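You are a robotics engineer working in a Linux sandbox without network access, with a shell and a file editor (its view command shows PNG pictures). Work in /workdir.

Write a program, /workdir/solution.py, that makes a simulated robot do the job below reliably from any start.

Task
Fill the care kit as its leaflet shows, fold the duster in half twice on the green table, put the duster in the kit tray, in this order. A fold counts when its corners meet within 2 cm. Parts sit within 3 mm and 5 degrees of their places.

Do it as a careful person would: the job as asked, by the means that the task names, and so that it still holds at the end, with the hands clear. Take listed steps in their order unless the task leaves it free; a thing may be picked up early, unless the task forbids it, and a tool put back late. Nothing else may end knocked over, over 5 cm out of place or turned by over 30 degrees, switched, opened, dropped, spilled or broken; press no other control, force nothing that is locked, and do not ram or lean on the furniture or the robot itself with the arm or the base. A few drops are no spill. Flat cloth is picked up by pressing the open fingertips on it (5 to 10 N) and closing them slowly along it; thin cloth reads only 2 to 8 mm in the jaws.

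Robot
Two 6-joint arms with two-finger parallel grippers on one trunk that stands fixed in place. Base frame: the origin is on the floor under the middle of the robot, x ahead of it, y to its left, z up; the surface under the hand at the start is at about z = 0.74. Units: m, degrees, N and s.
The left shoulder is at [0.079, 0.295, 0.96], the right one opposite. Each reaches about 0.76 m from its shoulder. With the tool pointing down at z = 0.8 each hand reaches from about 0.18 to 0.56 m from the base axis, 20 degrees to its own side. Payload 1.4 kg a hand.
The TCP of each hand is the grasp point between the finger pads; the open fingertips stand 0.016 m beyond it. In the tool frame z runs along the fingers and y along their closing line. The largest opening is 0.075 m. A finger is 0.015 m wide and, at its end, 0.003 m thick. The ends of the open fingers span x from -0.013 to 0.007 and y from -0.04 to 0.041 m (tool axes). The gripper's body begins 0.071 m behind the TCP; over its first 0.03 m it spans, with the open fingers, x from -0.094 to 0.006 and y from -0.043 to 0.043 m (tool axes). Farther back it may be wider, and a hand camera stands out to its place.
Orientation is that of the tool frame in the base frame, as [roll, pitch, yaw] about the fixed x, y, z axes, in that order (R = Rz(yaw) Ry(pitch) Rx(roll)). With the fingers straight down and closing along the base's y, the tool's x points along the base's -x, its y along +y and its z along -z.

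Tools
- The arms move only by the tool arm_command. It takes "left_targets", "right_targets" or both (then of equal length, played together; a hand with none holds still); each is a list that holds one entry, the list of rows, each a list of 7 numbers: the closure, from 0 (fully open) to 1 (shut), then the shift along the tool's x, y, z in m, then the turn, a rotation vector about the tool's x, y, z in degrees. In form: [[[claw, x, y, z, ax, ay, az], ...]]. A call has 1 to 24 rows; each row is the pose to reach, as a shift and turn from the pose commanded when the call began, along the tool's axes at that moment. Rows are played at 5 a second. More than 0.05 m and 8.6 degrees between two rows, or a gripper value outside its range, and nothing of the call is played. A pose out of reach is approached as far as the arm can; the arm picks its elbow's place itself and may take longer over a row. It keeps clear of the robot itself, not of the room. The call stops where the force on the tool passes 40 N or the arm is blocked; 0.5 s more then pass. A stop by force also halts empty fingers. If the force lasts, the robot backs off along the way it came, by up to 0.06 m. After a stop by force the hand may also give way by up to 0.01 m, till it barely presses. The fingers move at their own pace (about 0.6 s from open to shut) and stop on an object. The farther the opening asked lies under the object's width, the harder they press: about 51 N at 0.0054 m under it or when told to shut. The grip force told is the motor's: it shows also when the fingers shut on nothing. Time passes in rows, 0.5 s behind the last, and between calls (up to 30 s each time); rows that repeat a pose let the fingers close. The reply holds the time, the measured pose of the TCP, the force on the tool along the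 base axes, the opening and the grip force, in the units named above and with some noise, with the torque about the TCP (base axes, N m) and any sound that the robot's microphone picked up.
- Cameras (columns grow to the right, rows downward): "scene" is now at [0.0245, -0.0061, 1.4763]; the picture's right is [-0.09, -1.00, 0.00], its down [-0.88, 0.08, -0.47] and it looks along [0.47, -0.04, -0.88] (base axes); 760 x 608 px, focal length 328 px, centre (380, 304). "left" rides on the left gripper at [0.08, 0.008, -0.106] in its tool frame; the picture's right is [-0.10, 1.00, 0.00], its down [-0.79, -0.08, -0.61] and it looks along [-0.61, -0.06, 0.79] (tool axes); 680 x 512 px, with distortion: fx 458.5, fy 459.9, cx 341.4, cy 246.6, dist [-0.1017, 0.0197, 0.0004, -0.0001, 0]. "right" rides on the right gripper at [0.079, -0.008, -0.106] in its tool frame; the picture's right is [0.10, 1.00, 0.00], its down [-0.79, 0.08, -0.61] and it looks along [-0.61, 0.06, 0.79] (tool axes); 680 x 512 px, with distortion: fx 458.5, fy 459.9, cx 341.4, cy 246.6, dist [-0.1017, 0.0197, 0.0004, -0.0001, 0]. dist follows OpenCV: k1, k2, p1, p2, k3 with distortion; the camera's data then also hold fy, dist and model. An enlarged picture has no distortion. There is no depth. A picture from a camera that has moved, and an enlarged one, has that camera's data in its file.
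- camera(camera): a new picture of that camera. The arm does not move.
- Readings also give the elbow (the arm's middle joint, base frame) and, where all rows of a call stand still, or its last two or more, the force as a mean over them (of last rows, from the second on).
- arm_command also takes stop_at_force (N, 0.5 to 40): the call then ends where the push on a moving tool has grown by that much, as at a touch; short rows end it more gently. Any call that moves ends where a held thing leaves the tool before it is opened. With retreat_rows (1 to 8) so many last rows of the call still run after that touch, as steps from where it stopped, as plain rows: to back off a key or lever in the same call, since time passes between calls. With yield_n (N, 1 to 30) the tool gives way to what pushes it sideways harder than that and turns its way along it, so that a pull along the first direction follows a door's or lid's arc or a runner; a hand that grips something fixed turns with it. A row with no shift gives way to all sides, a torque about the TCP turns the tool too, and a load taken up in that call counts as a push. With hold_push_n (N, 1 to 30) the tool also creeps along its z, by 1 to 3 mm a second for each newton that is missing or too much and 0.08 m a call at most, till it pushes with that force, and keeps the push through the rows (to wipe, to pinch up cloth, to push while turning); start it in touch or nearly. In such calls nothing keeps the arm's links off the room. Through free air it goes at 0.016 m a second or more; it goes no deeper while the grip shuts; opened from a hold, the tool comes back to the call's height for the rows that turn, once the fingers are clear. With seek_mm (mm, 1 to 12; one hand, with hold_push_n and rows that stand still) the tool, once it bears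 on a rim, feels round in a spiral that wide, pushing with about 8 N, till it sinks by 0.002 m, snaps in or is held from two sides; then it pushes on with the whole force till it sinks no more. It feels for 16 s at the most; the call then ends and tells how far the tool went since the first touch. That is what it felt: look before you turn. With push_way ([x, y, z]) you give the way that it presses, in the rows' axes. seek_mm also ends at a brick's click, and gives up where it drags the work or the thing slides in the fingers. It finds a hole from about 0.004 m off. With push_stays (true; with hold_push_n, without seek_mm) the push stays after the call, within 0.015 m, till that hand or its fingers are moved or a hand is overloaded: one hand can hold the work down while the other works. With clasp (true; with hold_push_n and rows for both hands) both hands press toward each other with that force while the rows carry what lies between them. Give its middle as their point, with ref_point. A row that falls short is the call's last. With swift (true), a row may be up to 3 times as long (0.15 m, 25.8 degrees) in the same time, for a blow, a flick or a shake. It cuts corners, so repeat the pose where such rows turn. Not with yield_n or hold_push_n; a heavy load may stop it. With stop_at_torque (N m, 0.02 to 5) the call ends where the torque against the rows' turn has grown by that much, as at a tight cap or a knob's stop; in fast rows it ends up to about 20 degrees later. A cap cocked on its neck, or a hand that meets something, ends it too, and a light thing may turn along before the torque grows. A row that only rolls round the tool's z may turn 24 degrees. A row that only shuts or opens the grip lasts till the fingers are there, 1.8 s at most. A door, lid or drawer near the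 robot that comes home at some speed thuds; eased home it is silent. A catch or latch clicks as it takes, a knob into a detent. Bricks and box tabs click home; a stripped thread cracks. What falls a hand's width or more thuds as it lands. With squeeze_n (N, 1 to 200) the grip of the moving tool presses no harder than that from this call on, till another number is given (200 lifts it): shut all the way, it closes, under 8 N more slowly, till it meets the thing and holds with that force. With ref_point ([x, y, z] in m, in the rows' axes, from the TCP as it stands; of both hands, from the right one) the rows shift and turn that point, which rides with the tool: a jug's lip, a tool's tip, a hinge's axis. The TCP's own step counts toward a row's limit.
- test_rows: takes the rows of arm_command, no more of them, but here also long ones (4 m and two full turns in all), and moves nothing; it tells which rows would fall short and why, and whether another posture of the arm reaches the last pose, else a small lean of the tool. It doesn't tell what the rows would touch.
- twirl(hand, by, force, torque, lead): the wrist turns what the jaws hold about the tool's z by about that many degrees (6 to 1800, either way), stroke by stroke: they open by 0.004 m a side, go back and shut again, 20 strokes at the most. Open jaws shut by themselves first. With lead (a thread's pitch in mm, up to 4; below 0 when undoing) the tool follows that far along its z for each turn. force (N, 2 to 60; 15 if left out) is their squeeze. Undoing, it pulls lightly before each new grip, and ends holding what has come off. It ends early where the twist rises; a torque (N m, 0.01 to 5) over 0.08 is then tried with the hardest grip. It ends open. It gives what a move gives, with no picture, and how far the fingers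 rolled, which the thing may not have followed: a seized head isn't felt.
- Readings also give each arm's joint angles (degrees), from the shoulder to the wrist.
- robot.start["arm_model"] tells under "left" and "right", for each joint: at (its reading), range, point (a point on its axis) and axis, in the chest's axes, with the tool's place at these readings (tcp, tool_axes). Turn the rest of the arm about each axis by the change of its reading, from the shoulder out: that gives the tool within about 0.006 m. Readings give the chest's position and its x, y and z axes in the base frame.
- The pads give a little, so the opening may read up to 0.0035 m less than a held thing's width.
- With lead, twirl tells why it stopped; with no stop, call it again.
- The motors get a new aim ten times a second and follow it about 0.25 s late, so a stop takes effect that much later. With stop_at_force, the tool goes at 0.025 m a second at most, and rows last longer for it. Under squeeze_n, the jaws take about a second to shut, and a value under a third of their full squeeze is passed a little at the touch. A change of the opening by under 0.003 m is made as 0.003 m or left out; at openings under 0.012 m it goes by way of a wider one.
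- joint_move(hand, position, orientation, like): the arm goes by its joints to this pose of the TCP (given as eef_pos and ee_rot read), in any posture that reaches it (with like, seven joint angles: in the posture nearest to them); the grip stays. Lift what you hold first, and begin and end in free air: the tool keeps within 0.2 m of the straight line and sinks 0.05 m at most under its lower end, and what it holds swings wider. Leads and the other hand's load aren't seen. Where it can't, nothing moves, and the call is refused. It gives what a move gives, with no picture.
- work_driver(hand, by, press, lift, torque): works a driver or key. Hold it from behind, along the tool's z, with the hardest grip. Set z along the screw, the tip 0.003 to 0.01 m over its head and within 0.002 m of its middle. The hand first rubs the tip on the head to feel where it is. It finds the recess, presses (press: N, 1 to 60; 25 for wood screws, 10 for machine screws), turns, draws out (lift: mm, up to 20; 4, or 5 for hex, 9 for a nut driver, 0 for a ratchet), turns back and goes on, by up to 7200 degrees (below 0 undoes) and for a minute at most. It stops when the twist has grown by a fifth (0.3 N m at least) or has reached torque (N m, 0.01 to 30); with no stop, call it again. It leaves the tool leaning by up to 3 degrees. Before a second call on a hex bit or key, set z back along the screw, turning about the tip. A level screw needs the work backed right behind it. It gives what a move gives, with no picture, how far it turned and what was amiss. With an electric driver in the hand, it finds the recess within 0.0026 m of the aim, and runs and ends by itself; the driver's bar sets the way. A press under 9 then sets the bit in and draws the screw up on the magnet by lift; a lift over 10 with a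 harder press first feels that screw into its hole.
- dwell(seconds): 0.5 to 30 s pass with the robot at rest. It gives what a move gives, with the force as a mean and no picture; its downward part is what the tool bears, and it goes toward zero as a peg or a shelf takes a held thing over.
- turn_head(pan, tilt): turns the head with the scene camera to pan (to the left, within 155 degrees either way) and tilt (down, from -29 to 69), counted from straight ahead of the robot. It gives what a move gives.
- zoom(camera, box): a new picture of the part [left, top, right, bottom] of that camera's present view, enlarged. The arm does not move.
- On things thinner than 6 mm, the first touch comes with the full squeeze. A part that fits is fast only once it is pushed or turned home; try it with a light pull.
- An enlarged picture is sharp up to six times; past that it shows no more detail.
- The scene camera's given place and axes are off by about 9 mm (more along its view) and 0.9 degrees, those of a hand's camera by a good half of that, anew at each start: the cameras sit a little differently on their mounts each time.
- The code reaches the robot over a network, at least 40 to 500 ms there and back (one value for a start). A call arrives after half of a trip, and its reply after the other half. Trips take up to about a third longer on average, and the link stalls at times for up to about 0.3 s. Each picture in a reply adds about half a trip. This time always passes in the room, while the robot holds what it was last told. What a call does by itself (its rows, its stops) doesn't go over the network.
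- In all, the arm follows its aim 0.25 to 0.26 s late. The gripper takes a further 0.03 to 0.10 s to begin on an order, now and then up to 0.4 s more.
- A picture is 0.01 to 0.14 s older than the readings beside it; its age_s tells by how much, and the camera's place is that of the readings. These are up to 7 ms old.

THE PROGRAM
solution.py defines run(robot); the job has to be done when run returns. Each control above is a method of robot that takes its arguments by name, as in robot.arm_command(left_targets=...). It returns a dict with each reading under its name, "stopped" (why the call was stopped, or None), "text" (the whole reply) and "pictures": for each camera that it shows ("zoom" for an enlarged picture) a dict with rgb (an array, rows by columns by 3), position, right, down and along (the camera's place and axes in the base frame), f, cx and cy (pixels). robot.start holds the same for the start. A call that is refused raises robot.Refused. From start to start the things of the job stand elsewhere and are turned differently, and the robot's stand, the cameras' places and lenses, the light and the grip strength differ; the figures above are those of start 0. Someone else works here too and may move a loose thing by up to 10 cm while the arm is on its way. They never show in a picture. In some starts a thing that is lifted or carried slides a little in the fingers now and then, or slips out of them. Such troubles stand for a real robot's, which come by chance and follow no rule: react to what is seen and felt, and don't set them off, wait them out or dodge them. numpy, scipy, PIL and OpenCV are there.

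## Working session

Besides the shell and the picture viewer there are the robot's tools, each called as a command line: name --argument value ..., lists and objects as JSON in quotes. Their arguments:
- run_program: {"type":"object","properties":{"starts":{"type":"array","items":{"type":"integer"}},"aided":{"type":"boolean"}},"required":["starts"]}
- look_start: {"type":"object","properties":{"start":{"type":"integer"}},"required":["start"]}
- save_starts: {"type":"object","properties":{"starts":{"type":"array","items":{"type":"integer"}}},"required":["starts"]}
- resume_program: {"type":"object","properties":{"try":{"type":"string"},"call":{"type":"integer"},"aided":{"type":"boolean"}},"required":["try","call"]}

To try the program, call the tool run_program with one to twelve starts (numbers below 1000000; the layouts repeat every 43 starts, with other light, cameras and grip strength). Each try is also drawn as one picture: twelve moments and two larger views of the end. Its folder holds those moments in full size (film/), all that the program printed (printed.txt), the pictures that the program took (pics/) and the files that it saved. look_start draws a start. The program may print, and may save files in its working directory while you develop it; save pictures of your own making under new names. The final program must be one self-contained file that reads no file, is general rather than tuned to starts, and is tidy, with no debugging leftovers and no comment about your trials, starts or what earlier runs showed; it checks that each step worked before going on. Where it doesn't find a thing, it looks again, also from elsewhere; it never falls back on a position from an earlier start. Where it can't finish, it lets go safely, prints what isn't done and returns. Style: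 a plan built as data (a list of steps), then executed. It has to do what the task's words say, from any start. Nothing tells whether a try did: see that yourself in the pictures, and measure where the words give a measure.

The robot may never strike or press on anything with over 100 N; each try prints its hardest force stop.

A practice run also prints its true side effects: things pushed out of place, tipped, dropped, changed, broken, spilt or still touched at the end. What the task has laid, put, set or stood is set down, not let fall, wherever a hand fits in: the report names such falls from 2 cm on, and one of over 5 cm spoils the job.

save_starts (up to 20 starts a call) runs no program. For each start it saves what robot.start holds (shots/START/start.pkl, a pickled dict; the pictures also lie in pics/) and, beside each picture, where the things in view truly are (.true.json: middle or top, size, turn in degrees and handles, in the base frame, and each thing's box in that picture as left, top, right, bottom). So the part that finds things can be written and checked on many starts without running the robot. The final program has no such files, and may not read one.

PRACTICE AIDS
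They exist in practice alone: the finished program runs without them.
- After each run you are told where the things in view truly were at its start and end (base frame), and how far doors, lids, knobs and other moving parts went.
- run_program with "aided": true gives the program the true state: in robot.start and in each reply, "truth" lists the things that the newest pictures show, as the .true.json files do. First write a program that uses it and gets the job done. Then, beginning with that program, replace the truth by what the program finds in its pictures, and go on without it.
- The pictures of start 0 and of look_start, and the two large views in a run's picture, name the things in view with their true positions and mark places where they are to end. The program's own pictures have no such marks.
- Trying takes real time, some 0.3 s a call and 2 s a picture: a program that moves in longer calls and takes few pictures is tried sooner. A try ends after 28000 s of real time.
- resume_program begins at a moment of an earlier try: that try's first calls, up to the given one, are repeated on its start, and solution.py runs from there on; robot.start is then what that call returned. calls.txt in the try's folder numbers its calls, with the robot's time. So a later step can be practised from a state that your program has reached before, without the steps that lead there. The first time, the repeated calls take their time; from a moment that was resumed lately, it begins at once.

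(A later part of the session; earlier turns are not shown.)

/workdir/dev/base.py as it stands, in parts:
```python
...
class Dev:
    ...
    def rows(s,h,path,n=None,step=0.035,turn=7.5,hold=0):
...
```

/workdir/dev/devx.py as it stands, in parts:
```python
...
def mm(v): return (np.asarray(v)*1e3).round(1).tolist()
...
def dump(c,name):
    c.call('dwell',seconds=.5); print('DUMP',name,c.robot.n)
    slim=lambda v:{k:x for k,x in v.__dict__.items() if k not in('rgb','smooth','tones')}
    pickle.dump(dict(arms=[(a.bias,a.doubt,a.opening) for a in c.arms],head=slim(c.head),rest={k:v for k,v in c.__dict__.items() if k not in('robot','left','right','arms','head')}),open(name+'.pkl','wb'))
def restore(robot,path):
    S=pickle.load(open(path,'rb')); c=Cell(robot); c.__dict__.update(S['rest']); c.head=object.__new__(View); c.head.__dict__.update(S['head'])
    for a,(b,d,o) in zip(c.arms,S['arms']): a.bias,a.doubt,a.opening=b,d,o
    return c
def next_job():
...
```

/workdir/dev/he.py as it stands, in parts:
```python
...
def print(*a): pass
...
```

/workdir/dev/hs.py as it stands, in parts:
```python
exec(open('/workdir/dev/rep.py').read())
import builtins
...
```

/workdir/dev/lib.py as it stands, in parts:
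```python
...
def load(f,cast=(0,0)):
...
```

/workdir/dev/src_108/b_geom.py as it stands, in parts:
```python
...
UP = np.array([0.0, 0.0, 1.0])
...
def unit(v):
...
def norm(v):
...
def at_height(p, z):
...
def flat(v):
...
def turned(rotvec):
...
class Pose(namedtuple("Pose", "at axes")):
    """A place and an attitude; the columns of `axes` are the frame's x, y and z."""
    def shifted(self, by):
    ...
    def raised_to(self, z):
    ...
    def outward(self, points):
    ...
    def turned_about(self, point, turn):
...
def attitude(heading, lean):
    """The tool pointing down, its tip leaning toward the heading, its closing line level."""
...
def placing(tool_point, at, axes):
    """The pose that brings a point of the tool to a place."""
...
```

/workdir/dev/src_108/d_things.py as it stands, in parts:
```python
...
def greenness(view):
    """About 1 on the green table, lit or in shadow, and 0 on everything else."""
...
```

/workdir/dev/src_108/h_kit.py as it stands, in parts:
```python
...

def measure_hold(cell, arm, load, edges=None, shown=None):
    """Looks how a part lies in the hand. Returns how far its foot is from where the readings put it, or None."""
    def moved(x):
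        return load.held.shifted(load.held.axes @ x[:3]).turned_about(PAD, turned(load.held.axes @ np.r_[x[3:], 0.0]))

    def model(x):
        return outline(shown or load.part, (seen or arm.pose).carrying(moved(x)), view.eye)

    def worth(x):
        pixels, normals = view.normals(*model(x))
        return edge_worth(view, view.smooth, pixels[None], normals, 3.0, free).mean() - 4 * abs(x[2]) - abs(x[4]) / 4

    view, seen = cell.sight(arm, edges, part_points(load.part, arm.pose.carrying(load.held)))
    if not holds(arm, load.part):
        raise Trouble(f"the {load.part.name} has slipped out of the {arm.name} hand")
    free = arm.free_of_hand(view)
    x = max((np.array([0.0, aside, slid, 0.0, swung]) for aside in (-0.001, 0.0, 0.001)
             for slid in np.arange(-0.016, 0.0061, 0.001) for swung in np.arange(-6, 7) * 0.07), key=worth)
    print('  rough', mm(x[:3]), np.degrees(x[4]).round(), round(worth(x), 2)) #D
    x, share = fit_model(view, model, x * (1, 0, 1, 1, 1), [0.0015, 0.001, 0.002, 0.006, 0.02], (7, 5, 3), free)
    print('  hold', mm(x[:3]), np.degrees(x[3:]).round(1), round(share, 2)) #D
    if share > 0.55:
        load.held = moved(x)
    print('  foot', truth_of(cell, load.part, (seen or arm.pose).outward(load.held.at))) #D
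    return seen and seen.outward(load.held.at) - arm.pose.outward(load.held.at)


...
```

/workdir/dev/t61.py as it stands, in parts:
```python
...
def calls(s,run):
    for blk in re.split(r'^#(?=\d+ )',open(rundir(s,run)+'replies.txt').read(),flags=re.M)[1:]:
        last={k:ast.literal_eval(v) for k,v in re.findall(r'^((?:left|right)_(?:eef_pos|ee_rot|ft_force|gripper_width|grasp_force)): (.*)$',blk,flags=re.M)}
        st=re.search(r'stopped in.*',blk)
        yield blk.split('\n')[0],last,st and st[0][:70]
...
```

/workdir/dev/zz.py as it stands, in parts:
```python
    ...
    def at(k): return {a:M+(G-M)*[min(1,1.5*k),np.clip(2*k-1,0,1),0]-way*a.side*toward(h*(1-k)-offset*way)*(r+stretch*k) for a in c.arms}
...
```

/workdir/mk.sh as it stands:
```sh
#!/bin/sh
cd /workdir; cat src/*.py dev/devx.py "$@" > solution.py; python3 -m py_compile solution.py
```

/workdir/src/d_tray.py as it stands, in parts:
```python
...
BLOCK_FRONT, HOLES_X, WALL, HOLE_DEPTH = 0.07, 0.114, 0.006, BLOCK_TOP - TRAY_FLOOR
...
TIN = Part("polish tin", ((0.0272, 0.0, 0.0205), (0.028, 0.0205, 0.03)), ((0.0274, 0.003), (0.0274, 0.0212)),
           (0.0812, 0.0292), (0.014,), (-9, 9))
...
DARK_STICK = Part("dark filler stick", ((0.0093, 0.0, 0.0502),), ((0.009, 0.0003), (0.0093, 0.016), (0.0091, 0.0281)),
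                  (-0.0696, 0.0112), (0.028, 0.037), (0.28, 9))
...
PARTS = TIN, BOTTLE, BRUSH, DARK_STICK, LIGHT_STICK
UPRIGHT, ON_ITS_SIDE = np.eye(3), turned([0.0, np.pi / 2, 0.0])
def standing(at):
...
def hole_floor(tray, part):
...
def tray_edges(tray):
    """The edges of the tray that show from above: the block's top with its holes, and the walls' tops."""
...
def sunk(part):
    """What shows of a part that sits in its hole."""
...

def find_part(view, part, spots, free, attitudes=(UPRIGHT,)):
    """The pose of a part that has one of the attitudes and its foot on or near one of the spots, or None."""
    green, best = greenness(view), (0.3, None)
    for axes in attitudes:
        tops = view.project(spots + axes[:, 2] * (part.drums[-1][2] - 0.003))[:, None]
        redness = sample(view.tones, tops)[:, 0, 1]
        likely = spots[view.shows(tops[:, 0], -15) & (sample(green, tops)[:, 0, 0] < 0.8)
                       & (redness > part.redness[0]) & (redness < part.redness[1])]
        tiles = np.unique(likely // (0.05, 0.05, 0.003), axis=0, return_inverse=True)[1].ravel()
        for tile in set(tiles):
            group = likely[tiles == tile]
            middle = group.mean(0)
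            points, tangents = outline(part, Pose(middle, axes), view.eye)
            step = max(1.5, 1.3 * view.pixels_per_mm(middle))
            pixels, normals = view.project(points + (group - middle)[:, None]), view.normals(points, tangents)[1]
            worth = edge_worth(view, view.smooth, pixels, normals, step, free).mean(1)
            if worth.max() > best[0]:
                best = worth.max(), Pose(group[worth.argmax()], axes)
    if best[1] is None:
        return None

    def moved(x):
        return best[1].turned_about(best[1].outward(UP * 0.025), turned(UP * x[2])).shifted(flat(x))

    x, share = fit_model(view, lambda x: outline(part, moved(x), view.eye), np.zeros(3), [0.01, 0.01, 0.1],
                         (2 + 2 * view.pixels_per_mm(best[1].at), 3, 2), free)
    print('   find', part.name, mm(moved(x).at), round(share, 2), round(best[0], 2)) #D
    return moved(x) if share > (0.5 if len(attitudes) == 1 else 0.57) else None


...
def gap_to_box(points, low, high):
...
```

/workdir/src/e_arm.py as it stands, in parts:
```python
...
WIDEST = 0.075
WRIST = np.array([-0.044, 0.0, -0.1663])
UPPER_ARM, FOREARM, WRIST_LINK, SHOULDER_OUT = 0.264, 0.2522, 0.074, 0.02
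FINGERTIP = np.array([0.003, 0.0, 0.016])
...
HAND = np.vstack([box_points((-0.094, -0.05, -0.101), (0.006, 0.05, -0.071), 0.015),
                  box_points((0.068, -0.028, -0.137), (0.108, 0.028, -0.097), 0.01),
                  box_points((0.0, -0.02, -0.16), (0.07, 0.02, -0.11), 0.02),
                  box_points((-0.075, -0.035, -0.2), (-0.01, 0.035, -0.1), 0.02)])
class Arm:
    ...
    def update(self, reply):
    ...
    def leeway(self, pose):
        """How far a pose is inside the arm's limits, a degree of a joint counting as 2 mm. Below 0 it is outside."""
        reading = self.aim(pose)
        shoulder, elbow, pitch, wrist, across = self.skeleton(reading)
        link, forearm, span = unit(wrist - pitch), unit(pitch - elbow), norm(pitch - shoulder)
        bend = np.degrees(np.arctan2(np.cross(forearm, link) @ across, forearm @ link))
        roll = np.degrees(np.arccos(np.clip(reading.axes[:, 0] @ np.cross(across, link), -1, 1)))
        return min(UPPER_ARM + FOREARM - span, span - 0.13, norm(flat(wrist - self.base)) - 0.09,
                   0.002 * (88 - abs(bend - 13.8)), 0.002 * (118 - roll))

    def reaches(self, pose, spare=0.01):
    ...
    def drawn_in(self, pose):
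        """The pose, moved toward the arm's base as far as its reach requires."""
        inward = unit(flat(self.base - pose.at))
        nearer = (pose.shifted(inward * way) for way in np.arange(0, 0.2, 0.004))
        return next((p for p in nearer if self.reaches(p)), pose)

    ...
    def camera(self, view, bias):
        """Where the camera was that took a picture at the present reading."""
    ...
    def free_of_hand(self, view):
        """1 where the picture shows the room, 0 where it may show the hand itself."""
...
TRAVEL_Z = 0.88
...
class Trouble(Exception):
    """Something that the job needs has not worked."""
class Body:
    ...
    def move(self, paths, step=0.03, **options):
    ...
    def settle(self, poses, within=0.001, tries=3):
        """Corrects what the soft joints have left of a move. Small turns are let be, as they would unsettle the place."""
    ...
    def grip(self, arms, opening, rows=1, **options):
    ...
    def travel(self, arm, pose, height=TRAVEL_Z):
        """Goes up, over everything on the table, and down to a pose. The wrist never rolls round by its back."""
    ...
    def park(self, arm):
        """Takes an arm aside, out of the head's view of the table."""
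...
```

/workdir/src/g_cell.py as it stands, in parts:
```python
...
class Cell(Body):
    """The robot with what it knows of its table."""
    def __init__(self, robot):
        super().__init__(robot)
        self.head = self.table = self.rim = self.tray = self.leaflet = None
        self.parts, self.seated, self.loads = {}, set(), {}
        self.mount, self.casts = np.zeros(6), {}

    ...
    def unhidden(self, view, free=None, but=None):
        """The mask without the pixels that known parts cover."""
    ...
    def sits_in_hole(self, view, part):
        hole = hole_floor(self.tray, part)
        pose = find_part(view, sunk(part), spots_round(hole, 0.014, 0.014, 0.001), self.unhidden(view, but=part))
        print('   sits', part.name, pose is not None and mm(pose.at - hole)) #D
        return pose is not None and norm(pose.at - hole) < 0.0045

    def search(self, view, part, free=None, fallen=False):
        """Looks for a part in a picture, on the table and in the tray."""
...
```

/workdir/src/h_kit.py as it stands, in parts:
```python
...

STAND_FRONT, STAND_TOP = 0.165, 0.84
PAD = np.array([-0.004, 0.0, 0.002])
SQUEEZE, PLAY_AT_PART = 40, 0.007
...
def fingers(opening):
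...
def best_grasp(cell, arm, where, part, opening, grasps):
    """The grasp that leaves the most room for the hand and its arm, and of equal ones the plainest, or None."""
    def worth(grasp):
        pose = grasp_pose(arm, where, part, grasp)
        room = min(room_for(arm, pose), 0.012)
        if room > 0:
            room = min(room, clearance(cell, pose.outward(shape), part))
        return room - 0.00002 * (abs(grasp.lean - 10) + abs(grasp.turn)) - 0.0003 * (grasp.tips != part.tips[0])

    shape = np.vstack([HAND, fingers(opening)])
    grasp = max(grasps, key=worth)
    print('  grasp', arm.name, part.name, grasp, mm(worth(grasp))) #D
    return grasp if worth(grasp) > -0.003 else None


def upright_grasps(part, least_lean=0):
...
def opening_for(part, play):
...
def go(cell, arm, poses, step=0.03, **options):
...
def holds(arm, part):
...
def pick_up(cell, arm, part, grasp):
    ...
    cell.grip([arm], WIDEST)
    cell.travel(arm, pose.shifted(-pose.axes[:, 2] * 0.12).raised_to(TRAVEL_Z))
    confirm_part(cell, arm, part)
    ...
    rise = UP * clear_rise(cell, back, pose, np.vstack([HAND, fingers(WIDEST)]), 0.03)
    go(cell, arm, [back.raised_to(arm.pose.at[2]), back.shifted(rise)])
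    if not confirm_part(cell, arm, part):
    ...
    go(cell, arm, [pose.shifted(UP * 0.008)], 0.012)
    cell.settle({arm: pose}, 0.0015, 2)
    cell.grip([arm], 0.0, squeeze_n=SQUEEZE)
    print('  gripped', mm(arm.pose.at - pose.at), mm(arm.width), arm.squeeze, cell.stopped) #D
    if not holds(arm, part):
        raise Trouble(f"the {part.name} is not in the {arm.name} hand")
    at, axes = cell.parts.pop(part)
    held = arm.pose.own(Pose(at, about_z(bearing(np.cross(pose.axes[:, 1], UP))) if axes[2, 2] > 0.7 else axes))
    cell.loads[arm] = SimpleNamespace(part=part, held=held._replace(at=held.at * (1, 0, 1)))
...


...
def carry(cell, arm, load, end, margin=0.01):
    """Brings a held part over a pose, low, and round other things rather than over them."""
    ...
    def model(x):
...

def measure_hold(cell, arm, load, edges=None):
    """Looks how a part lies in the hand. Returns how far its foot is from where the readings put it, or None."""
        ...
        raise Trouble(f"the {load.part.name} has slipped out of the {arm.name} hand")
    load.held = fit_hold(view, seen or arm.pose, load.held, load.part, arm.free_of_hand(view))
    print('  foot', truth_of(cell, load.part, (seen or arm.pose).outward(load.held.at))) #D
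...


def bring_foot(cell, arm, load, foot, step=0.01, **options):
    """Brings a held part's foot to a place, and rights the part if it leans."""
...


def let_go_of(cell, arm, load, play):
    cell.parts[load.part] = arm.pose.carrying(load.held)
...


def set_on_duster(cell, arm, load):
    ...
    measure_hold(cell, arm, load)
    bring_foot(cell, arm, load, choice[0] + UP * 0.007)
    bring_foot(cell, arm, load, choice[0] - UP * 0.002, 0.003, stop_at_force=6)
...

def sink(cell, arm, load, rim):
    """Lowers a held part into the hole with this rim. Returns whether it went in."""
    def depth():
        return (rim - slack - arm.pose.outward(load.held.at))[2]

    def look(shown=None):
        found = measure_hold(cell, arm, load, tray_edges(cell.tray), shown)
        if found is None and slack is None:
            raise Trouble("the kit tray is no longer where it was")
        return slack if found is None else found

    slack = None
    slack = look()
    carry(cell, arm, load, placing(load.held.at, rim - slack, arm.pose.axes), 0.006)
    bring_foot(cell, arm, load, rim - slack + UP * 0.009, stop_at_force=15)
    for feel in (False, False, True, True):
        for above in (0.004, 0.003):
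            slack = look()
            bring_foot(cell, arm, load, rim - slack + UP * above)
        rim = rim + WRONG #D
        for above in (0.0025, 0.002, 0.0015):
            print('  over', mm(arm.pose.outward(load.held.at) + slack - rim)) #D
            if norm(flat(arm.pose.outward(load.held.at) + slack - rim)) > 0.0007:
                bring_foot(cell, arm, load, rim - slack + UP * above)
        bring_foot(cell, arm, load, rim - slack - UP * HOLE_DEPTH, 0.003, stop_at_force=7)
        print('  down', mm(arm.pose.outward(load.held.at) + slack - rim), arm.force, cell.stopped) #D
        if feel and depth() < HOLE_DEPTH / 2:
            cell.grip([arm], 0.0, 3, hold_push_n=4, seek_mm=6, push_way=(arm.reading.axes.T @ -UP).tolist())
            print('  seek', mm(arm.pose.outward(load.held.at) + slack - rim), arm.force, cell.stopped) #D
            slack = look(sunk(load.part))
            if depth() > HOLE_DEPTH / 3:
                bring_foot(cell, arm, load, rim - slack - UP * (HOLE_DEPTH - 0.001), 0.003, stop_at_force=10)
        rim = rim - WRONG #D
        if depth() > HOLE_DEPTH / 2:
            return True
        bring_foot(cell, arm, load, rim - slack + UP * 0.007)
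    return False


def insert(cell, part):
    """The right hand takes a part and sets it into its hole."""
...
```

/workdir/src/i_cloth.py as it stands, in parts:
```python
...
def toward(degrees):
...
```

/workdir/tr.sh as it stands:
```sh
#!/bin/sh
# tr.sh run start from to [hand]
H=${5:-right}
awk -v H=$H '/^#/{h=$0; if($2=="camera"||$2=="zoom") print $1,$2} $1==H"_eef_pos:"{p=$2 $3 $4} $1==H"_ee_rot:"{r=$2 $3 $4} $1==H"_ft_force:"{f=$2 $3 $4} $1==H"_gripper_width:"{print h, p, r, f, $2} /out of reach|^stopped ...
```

```bash
cd /workdir && python3 - <<'E'
s=open('src/h_kit.py').read()
s=s.replace('''def measure_hold(cell, arm, load, edges=None):''','''def measure_hold(cell, arm, load, edges=None, shown=None):''')
s=s.replace("load.held, load.part, arm.free_of_hand(view))","load.held, shown or load.part, arm.free_of_hand(view))")
a=s.index("def bring_foot"); b=s.index("def let_go_of")
s=s[:a]+'''def bring_foot(cell, arm, load, foot, step=0.01, righted=False, **options):
    """Brings a held part's foot to a place. If asked, and if the arm can, rights a part that leans."""
    pose = placing(load.held.at, foot, arm.pose.axes)
    lean = np.cross(pose.axes @ load.held.axes[:, 2], UP)
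    upright = pose.turned_about(foot, turned(lean))
    if righted and 0.06 < norm(lean) < 0.6 and arm.reaches(upright, 0.004):
        pose = upright
    if not cell.move({arm: [pose]}, step, **options) and not holds(arm, load.part):
        raise Trouble(f"the {load.part.name} has slipped out of the {arm.name} hand")


'''+s[b:]
s=s.replace("bring_foot(cell, arm, load, choice[0] + UP * 0.007)","bring_foot(cell, arm, load, choice[0] + UP * 0.007, righted=True)")
a=s.index("def sink"); b=s.index("def insert")
s=s[:a]+'''def sink(cell, arm, load, rim):
    """Lowers a held part into the hole with this rim. Returns whether it went in.

    The camera tells least how far ahead the part is. So further tries aim a little beyond and before, and the last ones feel round.
    """
    def foot():
        return arm.pose.outward(load.held.at) + slack

    def look(shown=None):
        found = measure_hold(cell, arm, load, tray_edges(cell.tray), shown)
        if found is None and slack is None:
            raise Trouble("the kit tray is no longer where it was")
        return slack if found is None else found

    slack = None
    slack = look()
    carry(cell, arm, load, placing(load.held.at, rim - slack, arm.pose.axes), 0.006)
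    bring_foot(cell, arm, load, rim - slack + UP * 0.009, righted=True, stop_at_force=15)
    for beyond, feel in ((0.0, False), (0.0, False), (0.0015, False), (-0.0015, False), (0.0, True), (0.0, True)):
        aim = rim + np.cross(arm.pose.axes[:, 1], UP) * beyond
        for above in (0.004, 0.003):
            slack = look()
            bring_foot(cell, arm, load, aim - slack + UP * above)
        for above in (0.0025, 0.002, 0.0015):
            print('  over', mm(foot() - rim)) #D
            if norm(flat(foot() - aim)) > 0.0007:
                bring_foot(cell, arm, load, aim - slack + UP * above)
        bring_foot(cell, arm, load, aim - slack - UP * HOLE_DEPTH, 0.003, stop_at_force=7)
        print('  down', mm(foot() - rim), arm.force, cell.stopped) #D
        if feel and (rim - foot())[2] < HOLE_DEPTH / 2:
            cell.grip([arm], 0.0, 3, hold_push_n=4, seek_mm=6, push_way=(arm.reading.axes.T @ -UP).tolist())
            print('  seek', mm(foot() - rim), arm.force, cell.stopped) #D
            slack = look(sunk(load.part))
        if (rim - foot())[2] > HOLE_DEPTH / 2:
            return True
        bring_foot(cell, arm, load, aim - slack + UP * 0.007, righted=True)
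    return False


'''+s[b:]
open('src/h_kit.py','w').write(s)
s=open('src/d_tray.py').read()
s=s.replace("attitudes=(UPRIGHT,)):","attitudes=(UPRIGHT,), least=0.3):").replace("green, best = greenness(view), (0.3, None)","green, best = greenness(view), (least, None)")
open('src/d_tray.py','w').write(s)
s=open('src/g_cell.py').read()
s=s.replace("self.unhidden(view, but=part))","self.unhidden(view, but=part), least=0.38)")
open('src/g_cell.py','w').write(s)
s=open('dev/devx.py').read()
s=s.replace("rest={k:v for k,v in c.__dict__.items() if k not in('robot','left','right','arms','head')}","rest={k:v for k,v in c.__dict__.items() if k not in('robot','left','right','arms','head','parts','seated','loads')},seated=[p.name for p in c.seated]")
s=s.replace("    for a,(b,d,o) in zip(c.arms,S['arms']): a.bias,a.doubt,a.opening=b,d,o\n","    for a,(b,d,o) in zip(c.arms,S['arms']): a.bias,a.doubt,a.opening,a.calibrated=b,d,o,True\n    c.seated={p for p in PARTS if p.name in S.get('seated',[])}; c.parts={p:standing(hole_floor(c.tray,p)) for p in c.seated}\n")
open('dev/devx.py','w').write(s)
E
cat > dev/kc.py <<'E'
def experiment(robot):
    c=Cell(robot); c.park(c.right); a=c.left; R=[]
    c.travel(a,Pose(np.array([.36,.33,.9]),attitude(5,0)))
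    for z in (.77,.83,.9):
      for swing in (-30,0,35):
        for turn in (-90,-60,-30,0,45):
          for lean in (-15,0,12,30):
            if z!=.77 and (lean==30 or turn in(-30,45)): continue
            P=[Pose(at_height(a.base+toward(swing)*r,z),attitude(swing+turn,lean)) for r in .32-.01*np.arange(24)]
            t=robot.test_rows(left_targets=[[[0,*g[:3].tolist(),*np.degrees(g[3:]).tolist()] for g in map(a.reading.gap,P)]])['text']
            R.append((z,swing,turn,lean,t))
    pickle.dump(R,open('map.pkl','wb'))
    import json; json.dump({k:v for k,v in robot.start['arm_model'].items()},open('model.json','w'),default=lambda o:np.asarray(o).tolist())
E
./mk.sh dev/ka.py dev/cb.py dev/kc.py
```

```text
(no output)
```

run_program --starts '[59]' --aided true

```text
start 59: the program ran to its end; ended at 19 s after 116 calls; force stops 0; side effects: none; picture: runs/111_start59/film.png
truly, at the start (base frame, m): polish tin middle [0.394, 0.354, 0.755], turned -149.0 degrees; oil bottle middle [0.559, 0.301, 0.779], turned -73.0 degrees; buffing brush middle [0.585, 0.22, 0.759], turned 54.0 degrees; filler stick middle [0.23, 0.373, 0.765], turned -14.0 degrees; filler stick middle [0.336, 0.285, 0.765], turned -47.0 degrees; duster middle [0.4, 0.08, 0.74], its own corners [[0.229, 0.242, 0.741], [0.24, -0.081, 0.741], [0.563, -0.076, 0.741], [0.552, 0.247, 0.741]], 100% lying open; green table top [0.485, 0.03, 0.74], turned -90.0 degrees; kit tray top [0.339, -0.236, 0.745], turned -90.0 degrees; kit tray middle [0.38, -0.236, 0.753], turned -90.0 degrees; care kit leaflet middle [0.679, -0.117, 0.873], turned -88.0 degrees
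truly, at the end (base frame, m): polish tin middle [0.394, 0.354, 0.755], turned -149.0 degrees; oil bottle middle [0.559, 0.301, 0.779], turned -73.0 degrees; buffing brush middle [0.585, 0.22, 0.759], turned 54.0 degrees; filler stick middle [0.23, 0.373, 0.765], turned -14.0 degrees; filler stick middle [0.336, 0.285, 0.765], turned -47.0 degrees; duster middle [0.4, 0.08, 0.74], its own corners [[0.229, 0.242, 0.741], [0.24, -0.081, 0.741], [0.563, -0.076, 0.741], [0.552, 0.247, 0.741]], 100% lying open; green table top [0.485, 0.03, 0.74], turned -90.0 degrees; kit tray top [0.339, -0.236, 0.745], turned -90.0 degrees
```

```bash
cd /workdir && python3 - <<'E'
import pickle,re,json
R=pickle.load(open('runs/111_start59/map.pkl','rb'))
print(R[0][4][:600]); print(R[13][4][:600])
m=json.load(open('runs/111_start59/model.json')); print(str(m['left'])[:1200])
E
```

```text
left hand would fall short: row 9, 10, 11, 12, 13, 14, 15, 16, 17, 18, 19, 20, 21, 22, 23, 24 (row 9: the arm would meet the robot's body; short by 0.004 m and 0.0 degrees; no clear posture reaches the last pose from here)
left hand would fall short: row 18, 19, 20, 21, 22, 23, 24 (row 18: the arm would meet the robot's body; short by 0.013 m and 0.0 degrees; no clear posture reaches the last pose from here)
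{'at': [0.8, 14.27, 0.0, 93.67, 71.68, 89.6, 0.47], 'range': [[-148.0, 173.0], [-88.0, 118.0], [0.0, 0.0], [2.0, 175.0], [-88.0, 88.0], [2.0, 178.0], [-118.0, 118.0]], 'point': [[0.06, 0.3, -0.0409], [0.08, 0.2997, 0.0], [0.08, 0.2997, 0.0], [0.1451, 0.2988, 0.2559], [0.3966, 0.2953, 0.2375], [0.4366, 0.2947, 0.1637], [0.3973, 0.295, 0.1282]], 'axis': [[0.0, 0.0, -1.0], [0.014, 0.9999, 0.0], [0.0, 0.0, 0.0], [0.014, 0.9999, 0.0], [0.014, 0.9999, 0.0], [0.9999, -0.014, 0.0066], [-0.0065, 0.007, 1.0]], 'slides': [False, False, False, False, False, False, False], 'tcp': [0.3542, 0.2944, -0.0031], 'tool_axes': [[-1.0, 0.0058, -0.0065], [0.0059, 1.0, -0.007], [0.0065, -0.007, -1.0]]}
```

```bash
cd /workdir && cat > dev/t70.py <<'E'
exec(open('/workdir/dev/lib.py').read())
R=pickle.load(open('/workdir/runs/111_start59/map.pkl','rb')); base=np.array([.06,.3,.96]); rows={}
D=[]
for z,sw,turn,lean,t in R:
    m=re.search(r'\(row (\d+): ([^;]*);',t); r=None if not m else round(.32-.01*(int(m[1])-1),2)
    body=bool(m and 'body' in m[2]); rows.setdefault((z,sw,turn),[]).append(f"{lean}:{r}{'' if body else '*'}")
    if body: D.append((z,sw,turn,lean,r+.005))
if __name__=='__main__':
    for k,v in rows.items(): print(k,*v)
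E
python3 dev/t70.py
```

```text
(0.77, -30, -90) -15:0.24 0:0.23 12:0.22 30:0.2
(0.77, -30, -60) -15:0.18 0:0.18 12:0.18 30:0.18
(0.77, -30, -30) -15:0.17 0:0.18 12:0.18 30:0.2
(0.77, -30, 0) -15:0.14 0:0.15 12:0.22 30:0.26
(0.77, -30, 45) -15:0.13 0:0.14 12:0.24 30:0.28
(0.77, 0, -90) -15:0.16 0:0.16 12:0.16 30:0.16
(0.77, 0, -60) -15:0.15 0:0.15 12:0.16 30:0.17
(0.77, 0, -30) -15:0.12 0:0.13 12:0.19 30:0.22
(0.77, 0, 0) -15:0.1 0:0.14 12:0.21 30:0.25
(0.77, 0, 45) -15:0.13 0:0.14 12:0.18 30:0.21
(0.77, 35, -90) -15:0.17 0:0.18 12:0.19 30:0.2
(0.77, 35, -60) -15:0.14 0:0.16 12:0.17 30:0.19
(0.77, 35, -30) -15:0.12 0:0.14 12:0.24 30:0.25
(0.77, 35, 0) -15:0.15 0:0.16 12:0.24 30:0.28
(0.77, 35, 45) -15:0.19 0:0.19 12:0.2 30:0.2
(0.83, -30, -90) -15:0.23 0:0.19 12:0.18
(0.83, -30, -60) -15:0.18 0:0.17 12:0.17
(0.83, -30, 0) -15:0.15 0:0.16 12:0.18
(0.83, 0, -90) -15:0.16 0:0.15 12:0.15
(0.83, 0, -60) -15:0.14 0:0.14 12:0.15
(0.83, 0, 0) -15:0.13 0:0.16 12:0.18
(0.83, 35, -90) -15:0.17 0:0.17 12:0.18
(0.83, 35, -60) -15:0.15 0:0.15 12:0.16
(0.83, 35, 0) -15:0.16 0:0.16 12:0.18
(0.9, -30, -90) -15:0.12 0:0.12 12:0.12
(0.9, -30, -60) -15:0.1 0:0.11 12:0.12
(0.9, -30, 0) -15:0.11 0:0.14 12:0.17
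(0.9, 0, -90) -15:0.12 0:0.12 12:0.12
(0.9, 0, -60) -15:0.1 0:0.11 12:0.12
(0.9, 0, 0) -15:0.1 0:0.14 12:0.17
(0.9, 35, -90) -15:0.12 0:0.12 12:0.12
(0.9, 35, -60) -15:0.1 0:0.11 12:0.12
(0.9, 35, 0) -15:0.1 0:0.14 12:0.17
```

```bash
cd /workdir && cat > dev/t71.py <<'E'
exec(open('/workdir/dev/t70.py').read().split("if __name__")[0])
def terms(P,c):
    p=P.outward(c); return gap_to_box(p[None],(-1,-1,0),(.165,1,.84))[0], norm(flat(p-base))
for z,sw,turn,lean,r in D:
    if lean==-15: continue
    P=Pose(at_height(base+np.array([np.cos(np.radians(sw)),np.sin(np.radians(sw)),0])*r,z),attitude(sw+turn,lean)); p=P.outward([.088,0,-.117])
    H=P.outward(np.vstack([HAND,fingers(.075)])); 
    if turn in(0,-60) or z==.77 and turn in(45,-30): print(z,sw,turn,lean,'cam',(p*1e3).round(),'stand,base',(np.array(terms(P,[.088,0,-.117]))*1e3).round(),'hand-stand',round(1e3*gap_to_box(H,(-1,-1,0),(.165,1,.84)).min()))
E
python3 dev/t71.py
```

```text
0.77 -30 -60 0 cam [220. 296. 887.] stand,base [ 73. 160.] hand-stand -7
0.77 -30 -60 12 cam [220. 318. 866.] stand,base [ 61. 161.] hand-stand -8
0.77 -30 -60 30 cam [220. 342. 827.] stand,base [ 55. 166.] hand-stand -9
0.77 -30 -30 0 cam [176. 284. 887.] stand,base [ 48. 117.] hand-stand -3
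0.77 -30 -30 12 cam [165. 303. 866.] stand,base [ 26. 105.] hand-stand -9
0.77 -30 -30 30 cam [170. 314. 827.] stand,base [  5. 111.] hand-stand -26
0.77 -30 0 0 cam [118. 266. 887.] stand,base [47. 67.] hand-stand -7
0.77 -30 0 12 cam [159. 243. 866.] stand,base [ 26. 115.] hand-stand 2
0.77 -30 0 30 cam [173. 235. 827.] stand,base [  8. 130.] hand-stand -19
0.77 -30 45 0 cam [101. 205. 887.] stand,base [ 47. 104.] hand-stand -2
0.77 -30 45 12 cam [166. 149. 866.] stand,base [ 26. 184.] hand-stand 2
0.77 -30 45 30 cam [177. 123. 827.] stand,base [ 12. 212.] hand-stand -14
0.77 0 -60 0 cam [171. 376. 887.] stand,base [ 47. 135.] hand-stand -7
0.77 0 -60 12 cam [170. 396. 866.] stand,base [ 27. 146.] hand-stand -4
0.77 0 -60 30 cam [168. 417. 827.] stand,base [  3. 159.] hand-stand -27
0.77 0 -30 0 cam [119. 344. 887.] stand,base [47. 73.] hand-stand -7
0.77 0 -30 12 cam [159. 355. 866.] stand,base [ 26. 114.] hand-stand 2
0.77 0 -30 30 cam [168. 367. 827.] stand,base [  3. 128.] hand-stand -24
0.77 0 0 0 cam [117. 300. 887.] stand,base [47. 57.] hand-stand 27
0.77 0 0 12 cam [165. 300. 866.] stand,base [ 26. 105.] hand-stand 2
0.77 0 0 30 cam [180. 300. 827.] stand,base [ 15. 120.] hand-stand -8
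0.77 0 45 0 cam [143. 238. 887.] stand,base [ 47. 104.] hand-stand -8
0.77 0 45 12 cam [167. 222. 866.] stand,base [ 26. 132.] hand-stand 2
0.77 0 45 30 cam [180. 205. 827.] stand,base [ 15. 153.] hand-stand -19
0.77 35 -60 0 cam [115. 432. 887.] stand,base [ 47. 143.] hand-stand -2
0.77 35 -60 12 cam [103. 447. 866.] stand,base [ 26. 153.] hand-stand -6
0.77 35 -60 30 cam [ 98. 469. 827.] stand,base [-13. 173.] hand-stand -40
0.77 35 -30 0 cam [ 91. 375. 887.] stand,base [47. 82.] hand-stand 2
0.77 35 -30 12 cam [151. 431. 866.] stand,base [ 26. 159.] hand-stand 2
0.77 35 -30 30 cam [135. 435. 827.] stand,base [-13. 154.] hand-stand -40
0.77 35 0 0 cam [123. 344. 887.] stand,base [47. 77.] hand-stand -11
0.77 35 0 12 cam [170. 377. 866.] stand,base [ 27. 135.] hand-stand 2
0.77 35 0 30 cam [183. 386. 827.] stand,base [ 18. 150.] hand-stand -14
0.77 35 45 0 cam [204. 325. 887.] stand,base [ 61. 147.] hand-stand -8
0.77 35 45 12 cam [209. 309. 866.] stand,base [ 51. 149.] hand-stand -3
0.77 35 45 30 cam [205. 285. 827.] stand,base [ 40. 145.] hand-stand -8
0.83 -30 -60 0 cam [212. 300. 947.] stand,base [117. 152.] hand-stand 1
0.83 -30 -60 12 cam [212. 323. 926.] stand,base [ 98. 153.] hand-stand 0
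0.83 -30 0 0 cam [127. 262. 947.] stand,base [107.  77.] hand-stand 10
0.83 -30 0 12 cam [125. 263. 926.] stand,base [86. 75.] hand-stand 23
0.83 0 -60 0 cam [161. 376. 947.] stand,base [107. 127.] hand-stand -2
0.83 0 -60 12 cam [160. 396. 926.] stand,base [ 86. 138.] hand-stand 5
0.83 0 0 0 cam [137. 300. 947.] stand,base [107.  77.] hand-stand 54
0.83 0 0 12 cam [135. 300. 926.] stand,base [86. 75.] hand-stand 62
0.83 35 -60 0 cam [107. 426. 947.] stand,base [107. 135.] hand-stand -2
0.83 35 -60 12 cam [ 95. 441. 926.] stand,base [ 86. 146.] hand-stand 3
0.83 35 0 0 cam [123. 344. 947.] stand,base [107.  77.] hand-stand -1
0.83 35 0 12 cam [121. 343. 926.] stand,base [86. 75.] hand-stand 12
0.9 -30 -60 0 cam [ 160.  330. 1017.] stand,base [177. 104.] hand-stand 44
0.9 -30 -60 12 cam [168. 348. 996.] stand,base [156. 118.] hand-stand 43
0.9 -30 0 0 cam [ 109.  271. 1017.] stand,base [177.  57.] hand-stand 44
0.9 -30 0 12 cam [116. 268. 996.] stand,base [156.  65.] hand-stand 49
0.9 0 -60 0 cam [ 131.  376. 1017.] stand,base [177. 104.] hand-stand 44
0.9 0 -60 12 cam [130. 396. 996.] stand,base [156. 118.] hand-stand 43
0.9 0 0 0 cam [ 117.  300. 1017.] stand,base [177.  57.] hand-stand 56
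0.9 0 0 12 cam [125. 300. 996.] stand,base [156.  65.] hand-stand 80
0.9 35 -60 0 cam [  74.  403. 1017.] stand,base [177. 104.] hand-stand 44
0.9 35 -60 12 cam [ 62. 418. 996.] stand,base [156. 118.] hand-stand 43
0.9 35 0 0 cam [ 107.  333. 1017.] stand,base [177.  57.] hand-stand 44
0.9 35 0 12 cam [113. 337. 996.] stand,base [156.  65.] hand-stand 45
```

```bash
cd /workdir && sed -n '/Trouble/,$p' runs/110_start54/log.txt | grep -v 'match\|learn\|find' | sed 's/stopped in.*/STOP/' | cut -c1-110 | head -14; grep -h 'stood' runs/110_start*/log.txt | sed 's/stopped in.*/STOP/; s/  stood//' | tr -d '\n'; echo; ./tr.sh 110 54 417 432; python3 dev/pick.py 110 "54" 380 tin bottle brush stick
```

```text
Trouble on the way to seat the light filler stick: the light filler stick did not go into its hole.
  carried 30.0 17.8
  rough [0.0, -1.0, -1.0] -4.0 0.39
  hold [-0.2, -0.7, -0.8] [ 0.1 -3.8] 0.79
  foot ('err', [6.4, -3.7, -0.2], 2)
  stood [-0.8, -1.4, -1.9] None
   sits light filler stick False
  grasp right light filler stick Grasp(turn=-60, lean=33, tips=0.037) 7.3
  grasp right light filler stick Grasp(turn=0, lean=33, tips=0.037) 11.2
  confirm ([-0.3, 0.2, 0.0], ('err', [1.1, 0.9, -1.0], 0))
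  confirm ([-0.3, 0.1, 0.0], ('err', [0.8, 1.0, -1.0], 0))
  gripped [-0.2, 0.1, -0.5] 17.8 33.7 None
  carried 30.0 17.8
  rough [0.0, 0.0, 0.0] -4.0 0.35
 [2.3, -2.0, -0.5] None [0.0, -0.1, 1.0] None [-0.3, -0.5, -1.4] None [-0.4, -0.4, -0.2] None [-0.9, -0.0, -1.4] None [0.6, -0.7, -0.5] None [-0.2, 0.4, -1.9] None [-0.7, 1.0, -2.3] None [0.5, 0.4, -1.6] None [0.1, 0.5, -2.7] None [0.8, -0.6, -1.6] None [1.1, -0.3, -2.1] None [0.9, -0.9, 0.9] None [-0.8, -1.4, -1.9] None [0.4, -0.3, -0.0] None [-0.2, 1.0, -2.2] None [-0.4, 0.4, -1.2] None [-0.7, 0.5, -0.7] None [-0.6, 0.2, -1.5] None [-1.0, -1.1, -0.5] None [-0.2, 0.0, -1.5] None [-1.0, 0.8, -2.2] None [-0.5, 0.7, -1.8] None [0.5, -0.1, -0.8] None [0.4, -0.2, -2.3] None [0.1, 1.0, -2.1] None [0.2, 0.3, -1.6] None [1.2, 0.1, -1.4] None
#417 {right: 1} [0.5829,-0.486,0.8133] [179.4,31.8,98.6] [-5.5,0.9,0.4] 0.0178
#418 {right: 4} [0.5784,-0.4841,0.8373] [180.0,31.6,99.0] [6.0,-2.0,-1.0] 0.0178
#419 {right: 24} [0.3809,0.0014,0.8316] [176.2,35.1,-142.9] [-1.9,-2.1,0.2] 0.0178
#420 dwell {seconds: 0.5} [0.3809,0.0015,0.8317] [176.2,35.1,-142.9] [-2.4,-1.2,-0.1] 0.0178
#421 camera
#422 {right: 3} [0.3734,0.0096,0.8091] [176.5,31.2,-141.9] [-2.1,-2.2,0.4] 0.0178
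#423 {right: 4, stop_at_force: 6} [0.3739,0.0076,0.8002] [176.5,30.9,-142.1] [-1.6,-0.8,1.9] 0.0178
#424 {right: 1, squeeze_n: 200} [0.3733,0.0079,0.7993] [176.5,30.7,-142.0] [0.7,0.8,0.4] 0.035
#425 {right: 5} [0.3735,0.0084,0.8375] [176.5,30.7,-141.9] [-0.8,0.3,-1.6] 0.035
#426 {right: 1, squeeze_n: 200} [0.3739,0.0086,0.8383] [176.5,30.8,-141.9] [0.3,0.8,-0.9] 0.043
#427 {right: 4} [0.3748,0.0081,0.8889] [176.5,30.7,-141.9] [-0.4,-0.5,-1.2] 0.043
#428 {right: 15, swift: True} [0.1184,-0.5653,0.9868] [-179.5,2.6,101.5] [-0.9,2.1,-1.6] 0.043
#429 zoom
#430 zoom
#431 camera
#432 zoom
```

View /workdir/runs/110_start54/film.png

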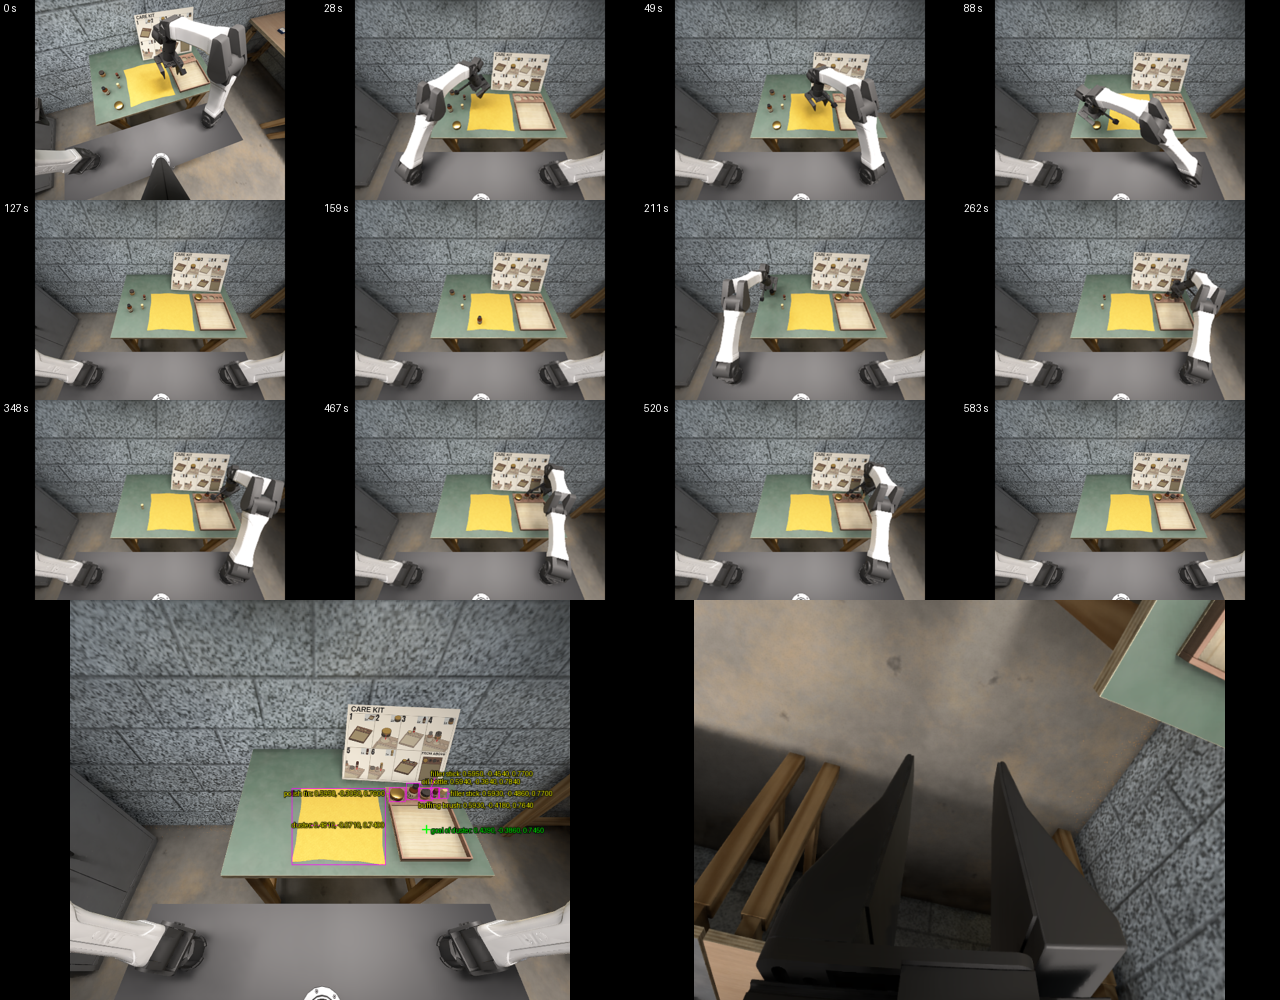

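```bash
cd /workdir && python3 - <<'E'
s=open('src/e_arm.py').read()
s=s.replace('''WRIST = np.array([-0.044, 0.0, -0.1663])
''','''WRIST, CAMERA = np.array([-0.044, 0.0, -0.1663]), np.array([0.088, 0.0, -0.117])
STAND_FRONT, STAND_TOP = 0.165, 0.84
''')
s=s.replace('''        return min(UPPER_ARM + FOREARM - span, span - 0.13, norm(flat(wrist - self.base)) - 0.09,
                   0.002 * (88 - abs(bend - 13.8)), 0.002 * (118 - roll))''','''        camera = reading.outward(CAMERA)
        return min(UPPER_ARM + FOREARM - span, span - 0.13, norm(flat(wrist - self.base)) - 0.09,
                   0.002 * (88 - abs(bend - 13.8)), 0.002 * (118 - roll), norm(flat(camera - self.base)) - 0.075,
                   max(camera[0] - STAND_FRONT, camera[2] - STAND_TOP) - 0.026)''')
s=s.replace('''        """The pose, moved toward the arm's base as far as its reach requires."""
        inward = unit(flat(self.base - pose.at))
        nearer = (pose.shifted(inward * way) for way in np.arange(0, 0.2, 0.004))
        return next((p for p in nearer if self.reaches(p)), pose)''','''        """The pose, moved toward the arm's base or away from it as far as its reach requires."""
        inward = unit(flat(self.base - pose.at))
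        moved = (pose.shifted(inward * way) for way in sorted(np.arange(-20, 50) * 0.004, key=abs))
        return next((p for p in moved if self.reaches(p)), pose)''')
open('src/e_arm.py','w').write(s)
s=open('src/h_kit.py').read()
s=s.replace("STAND_FRONT, STAND_TOP = 0.165, 0.84\n","")
s=s.replace("cell.travel(arm, pose.shifted(-pose.axes[:, 2] * 0.12).raised_to(TRAVEL_Z))","cell.travel(arm, arm.drawn_in(pose.shifted(-pose.axes[:, 2] * 0.12).raised_to(TRAVEL_Z)))")
s=s.replace("go(cell, arm, [back.raised_to(arm.pose.at[2]), back.shifted(rise)])","go(cell, arm, [arm.drawn_in(back.raised_to(arm.pose.at[2])), arm.drawn_in(back.shifted(rise))])")
s=s.replace('''    cell.settle({arm: pose}, 0.0015, 2)
    cell.grip([arm], 0.0, squeeze_n=SQUEEZE)
    print('  gripped', mm(arm.pose.at - pose.at), mm(arm.width), arm.squeeze, cell.stopped) #D
    if not holds(arm, part):
''','''    cell.settle({arm: pose}, 0.0015, 2)
    if norm(arm.pose.at - pose.at) < 0.008:
        cell.grip([arm], 0.0, squeeze_n=SQUEEZE)
    print('  gripped', mm(arm.pose.at - pose.at), mm(arm.width), arm.squeeze, cell.stopped) #D
    if not holds(arm, part):
        cell.misses.append((part, grasp))
''')
s=s.replace('''        return room - 0.00002 * (abs(grasp.lean - 10) + abs(grasp.turn)) - 0.0003 * (grasp.tips != part.tips[0])
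''','''        missed = sum(other is part and abs(miss.lean - grasp.lean) < 5 and abs(miss.turn - grasp.turn) < 25 for other, miss in cell.misses)
        return room - 0.00002 * (abs(grasp.lean - 10) + abs(grasp.turn)) - 0.0003 * (grasp.tips != part.tips[0]) - 0.002 * missed
''')
s=s.replace('''    """The grasp that leaves the most room for the hand and its arm, and of equal ones the plainest, or None."""''','''    """The grasp that leaves the most room for the hand and its arm, or None. Of equal ones, the plainest that has not missed."""''')
open('src/h_kit.py','w').write(s)
s=open('src/g_cell.py').read()
s=s.replace("self.parts, self.seated, self.loads = {}, set(), {}","self.parts, self.seated, self.loads, self.misses = {}, set(), {}, []")
open('src/g_cell.py','w').write(s)
s=open('dev/devx.py').read()
s=s.replace("'parts','seated','loads')","'parts','seated','loads','misses')")
open('dev/devx.py','w').write(s)
E
grep -n "upright_grasps\|least_lean" src/*.py; cat > dev/t72.py <<'E'
exec(open('/workdir/dev/rep.py').read())
import builtins
_p=builtins.print
def print(*a): pass
# which grasps are chosen all over the table, with no neighbours
z=dict(left_ee_rot=[180,0,180],left_eef_pos=[.3,.3,.9],left_gripper_width=.07,left_grasp_force=0,left_ft_force=[0,0,0]); z.update({k.replace('left','right'):v for k,v in z.items()})
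c=Cell(type('R',(),dict(start=z))); c.table=np.array([.485,.03,0]); c.tray=np.array([.38,-.236,0]); c.leaflet=-0.0
for part in (TIN,DARK_STICK):
    for y in (.2,.3,.4,.46):
        o=[]
        for x in (.2,.215,.23,.26,.3,.34):
            g=best_grasp(c,c.left,standing((x,y,.74)),part,opening_for(part,.007),upright_grasps(part)); o.append(g and (g.turn,g.lean,g.tips))
        _p(part.name[:5],y,*o)
E
python3 dev/t72.py
```

```text
src/h_kit.py:54:def upright_grasps(part, least_lean=0):
src/h_kit.py:55:    return [Grasp(turn, lean, tips) for turn in range(-70, 71, 10) for lean in range(least_lean, 60, 3) for tips in part.tips]
src/h_kit.py:235:    grasp = best_grasp(cell, arm, cell.parts[part], part, opening_for(part, PLAY_AT_PART), upright_grasps(part))
src/h_kit.py:284:    at_hole = best_grasp(cell, arm, hole, part, opening_for(part, 0.003), upright_grasps(part, least))
polis 0.2 (30, 0, 0.014) (10, 0, 0.014) (0, 0, 0.014) (0, 0, 0.014) (0, 3, 0.014) (0, 9, 0.014)
polis 0.3 None (-30, 0, 0.014) (-30, 0, 0.014) (0, 0, 0.014) (0, 0, 0.014) (0, 9, 0.014)
polis 0.4 (-30, 0, 0.014) (-10, 0, 0.014) (0, 0, 0.014) (0, 0, 0.014) (0, 3, 0.014) (0, 9, 0.014)
polis 0.46 (-40, 0, 0.014) (-20, 0, 0.014) (0, 0, 0.014) (0, 0, 0.014) (0, 6, 0.014) (0, 9, 0.014)
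dark  0.2 (30, 6, 0.028) (-10, 0, 0.028) (0, 6, 0.028) (0, 9, 0.028) (0, 9, 0.028) (0, 9, 0.028)
dark  0.3 (-40, 0, 0.037) (-40, 3, 0.028) (-30, 9, 0.028) (0, 6, 0.028) (0, 9, 0.028) (0, 9, 0.028)
dark  0.4 (-30, 6, 0.028) (-10, 0, 0.028) (0, 6, 0.028) (0, 9, 0.028) (0, 9, 0.028) (0, 9, 0.028)
dark  0.46 (-40, 6, 0.028) (0, 0, 0.028) (0, 9, 0.028) (0, 9, 0.028) (0, 9, 0.028) (0, 9, 0.028)
```

```bash
cd /workdir && sed -i 's/opening_for(part, PLAY_AT_PART), upright_grasps(part))/opening_for(part, PLAY_AT_PART), upright_grasps(part, -9))/; s/def upright_grasps(part, least_lean=0):/def upright_grasps(part, least_lean):/' src/h_kit.py && sed -i 's/upright_grasps(part))/upright_grasps(part,-9))/' dev/t72.py && python3 dev/t72.py | head -3; ./mk.sh dev/ka.py dev/cb.py dev/wa.py; cat > w.sh <<'E'
#!/bin/sh
# w.sh run: compact log of whole runs
for d in /workdir/runs/$1_start*; do echo "== ${d##*start} $(grep -h '^layout' $d/log.txt) $(grep -h '^real' $d/log.txt)"; awk '/^  down/{s=$0; sub(/\] .*/,"]",s); gsub(/ /,"",s); sub(/down/,"",s); k=k s} /^  seek/{k=k "SEEK"} /^STEP seat/{k=k " | "} /^STEP seat the light/{print k; k=""} /Trouble|^FAILED|Error|tight|GAPS|FOLD2|nipped|TRAY|  corner|File/{s=$0; sub(/ sides.*/,"",s); sub(/on the way to /,"",s); gsub(/, /,",",s); print substr(s,1,150)} END{if(k) print k}' $d/log.txt | uniq -c | sed 's/^ *1 //'; done; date
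E
chmod +x w.sh
```

```text
polis 0.2 (20, -3, 0.014) (0, -6, 0.014) (0, 0, 0.014) (0, 0, 0.014) (0, 3, 0.014) (0, 9, 0.014)
polis 0.3 (-30, -9, 0.014) (-30, -6, 0.014) (0, -9, 0.014) (0, 0, 0.014) (0, 0, 0.014) (0, 9, 0.014)
polis 0.4 (-20, -3, 0.014) (0, -6, 0.014) (0, 0, 0.014) (0, 0, 0.014) (0, 3, 0.014) (0, 9, 0.014)
```

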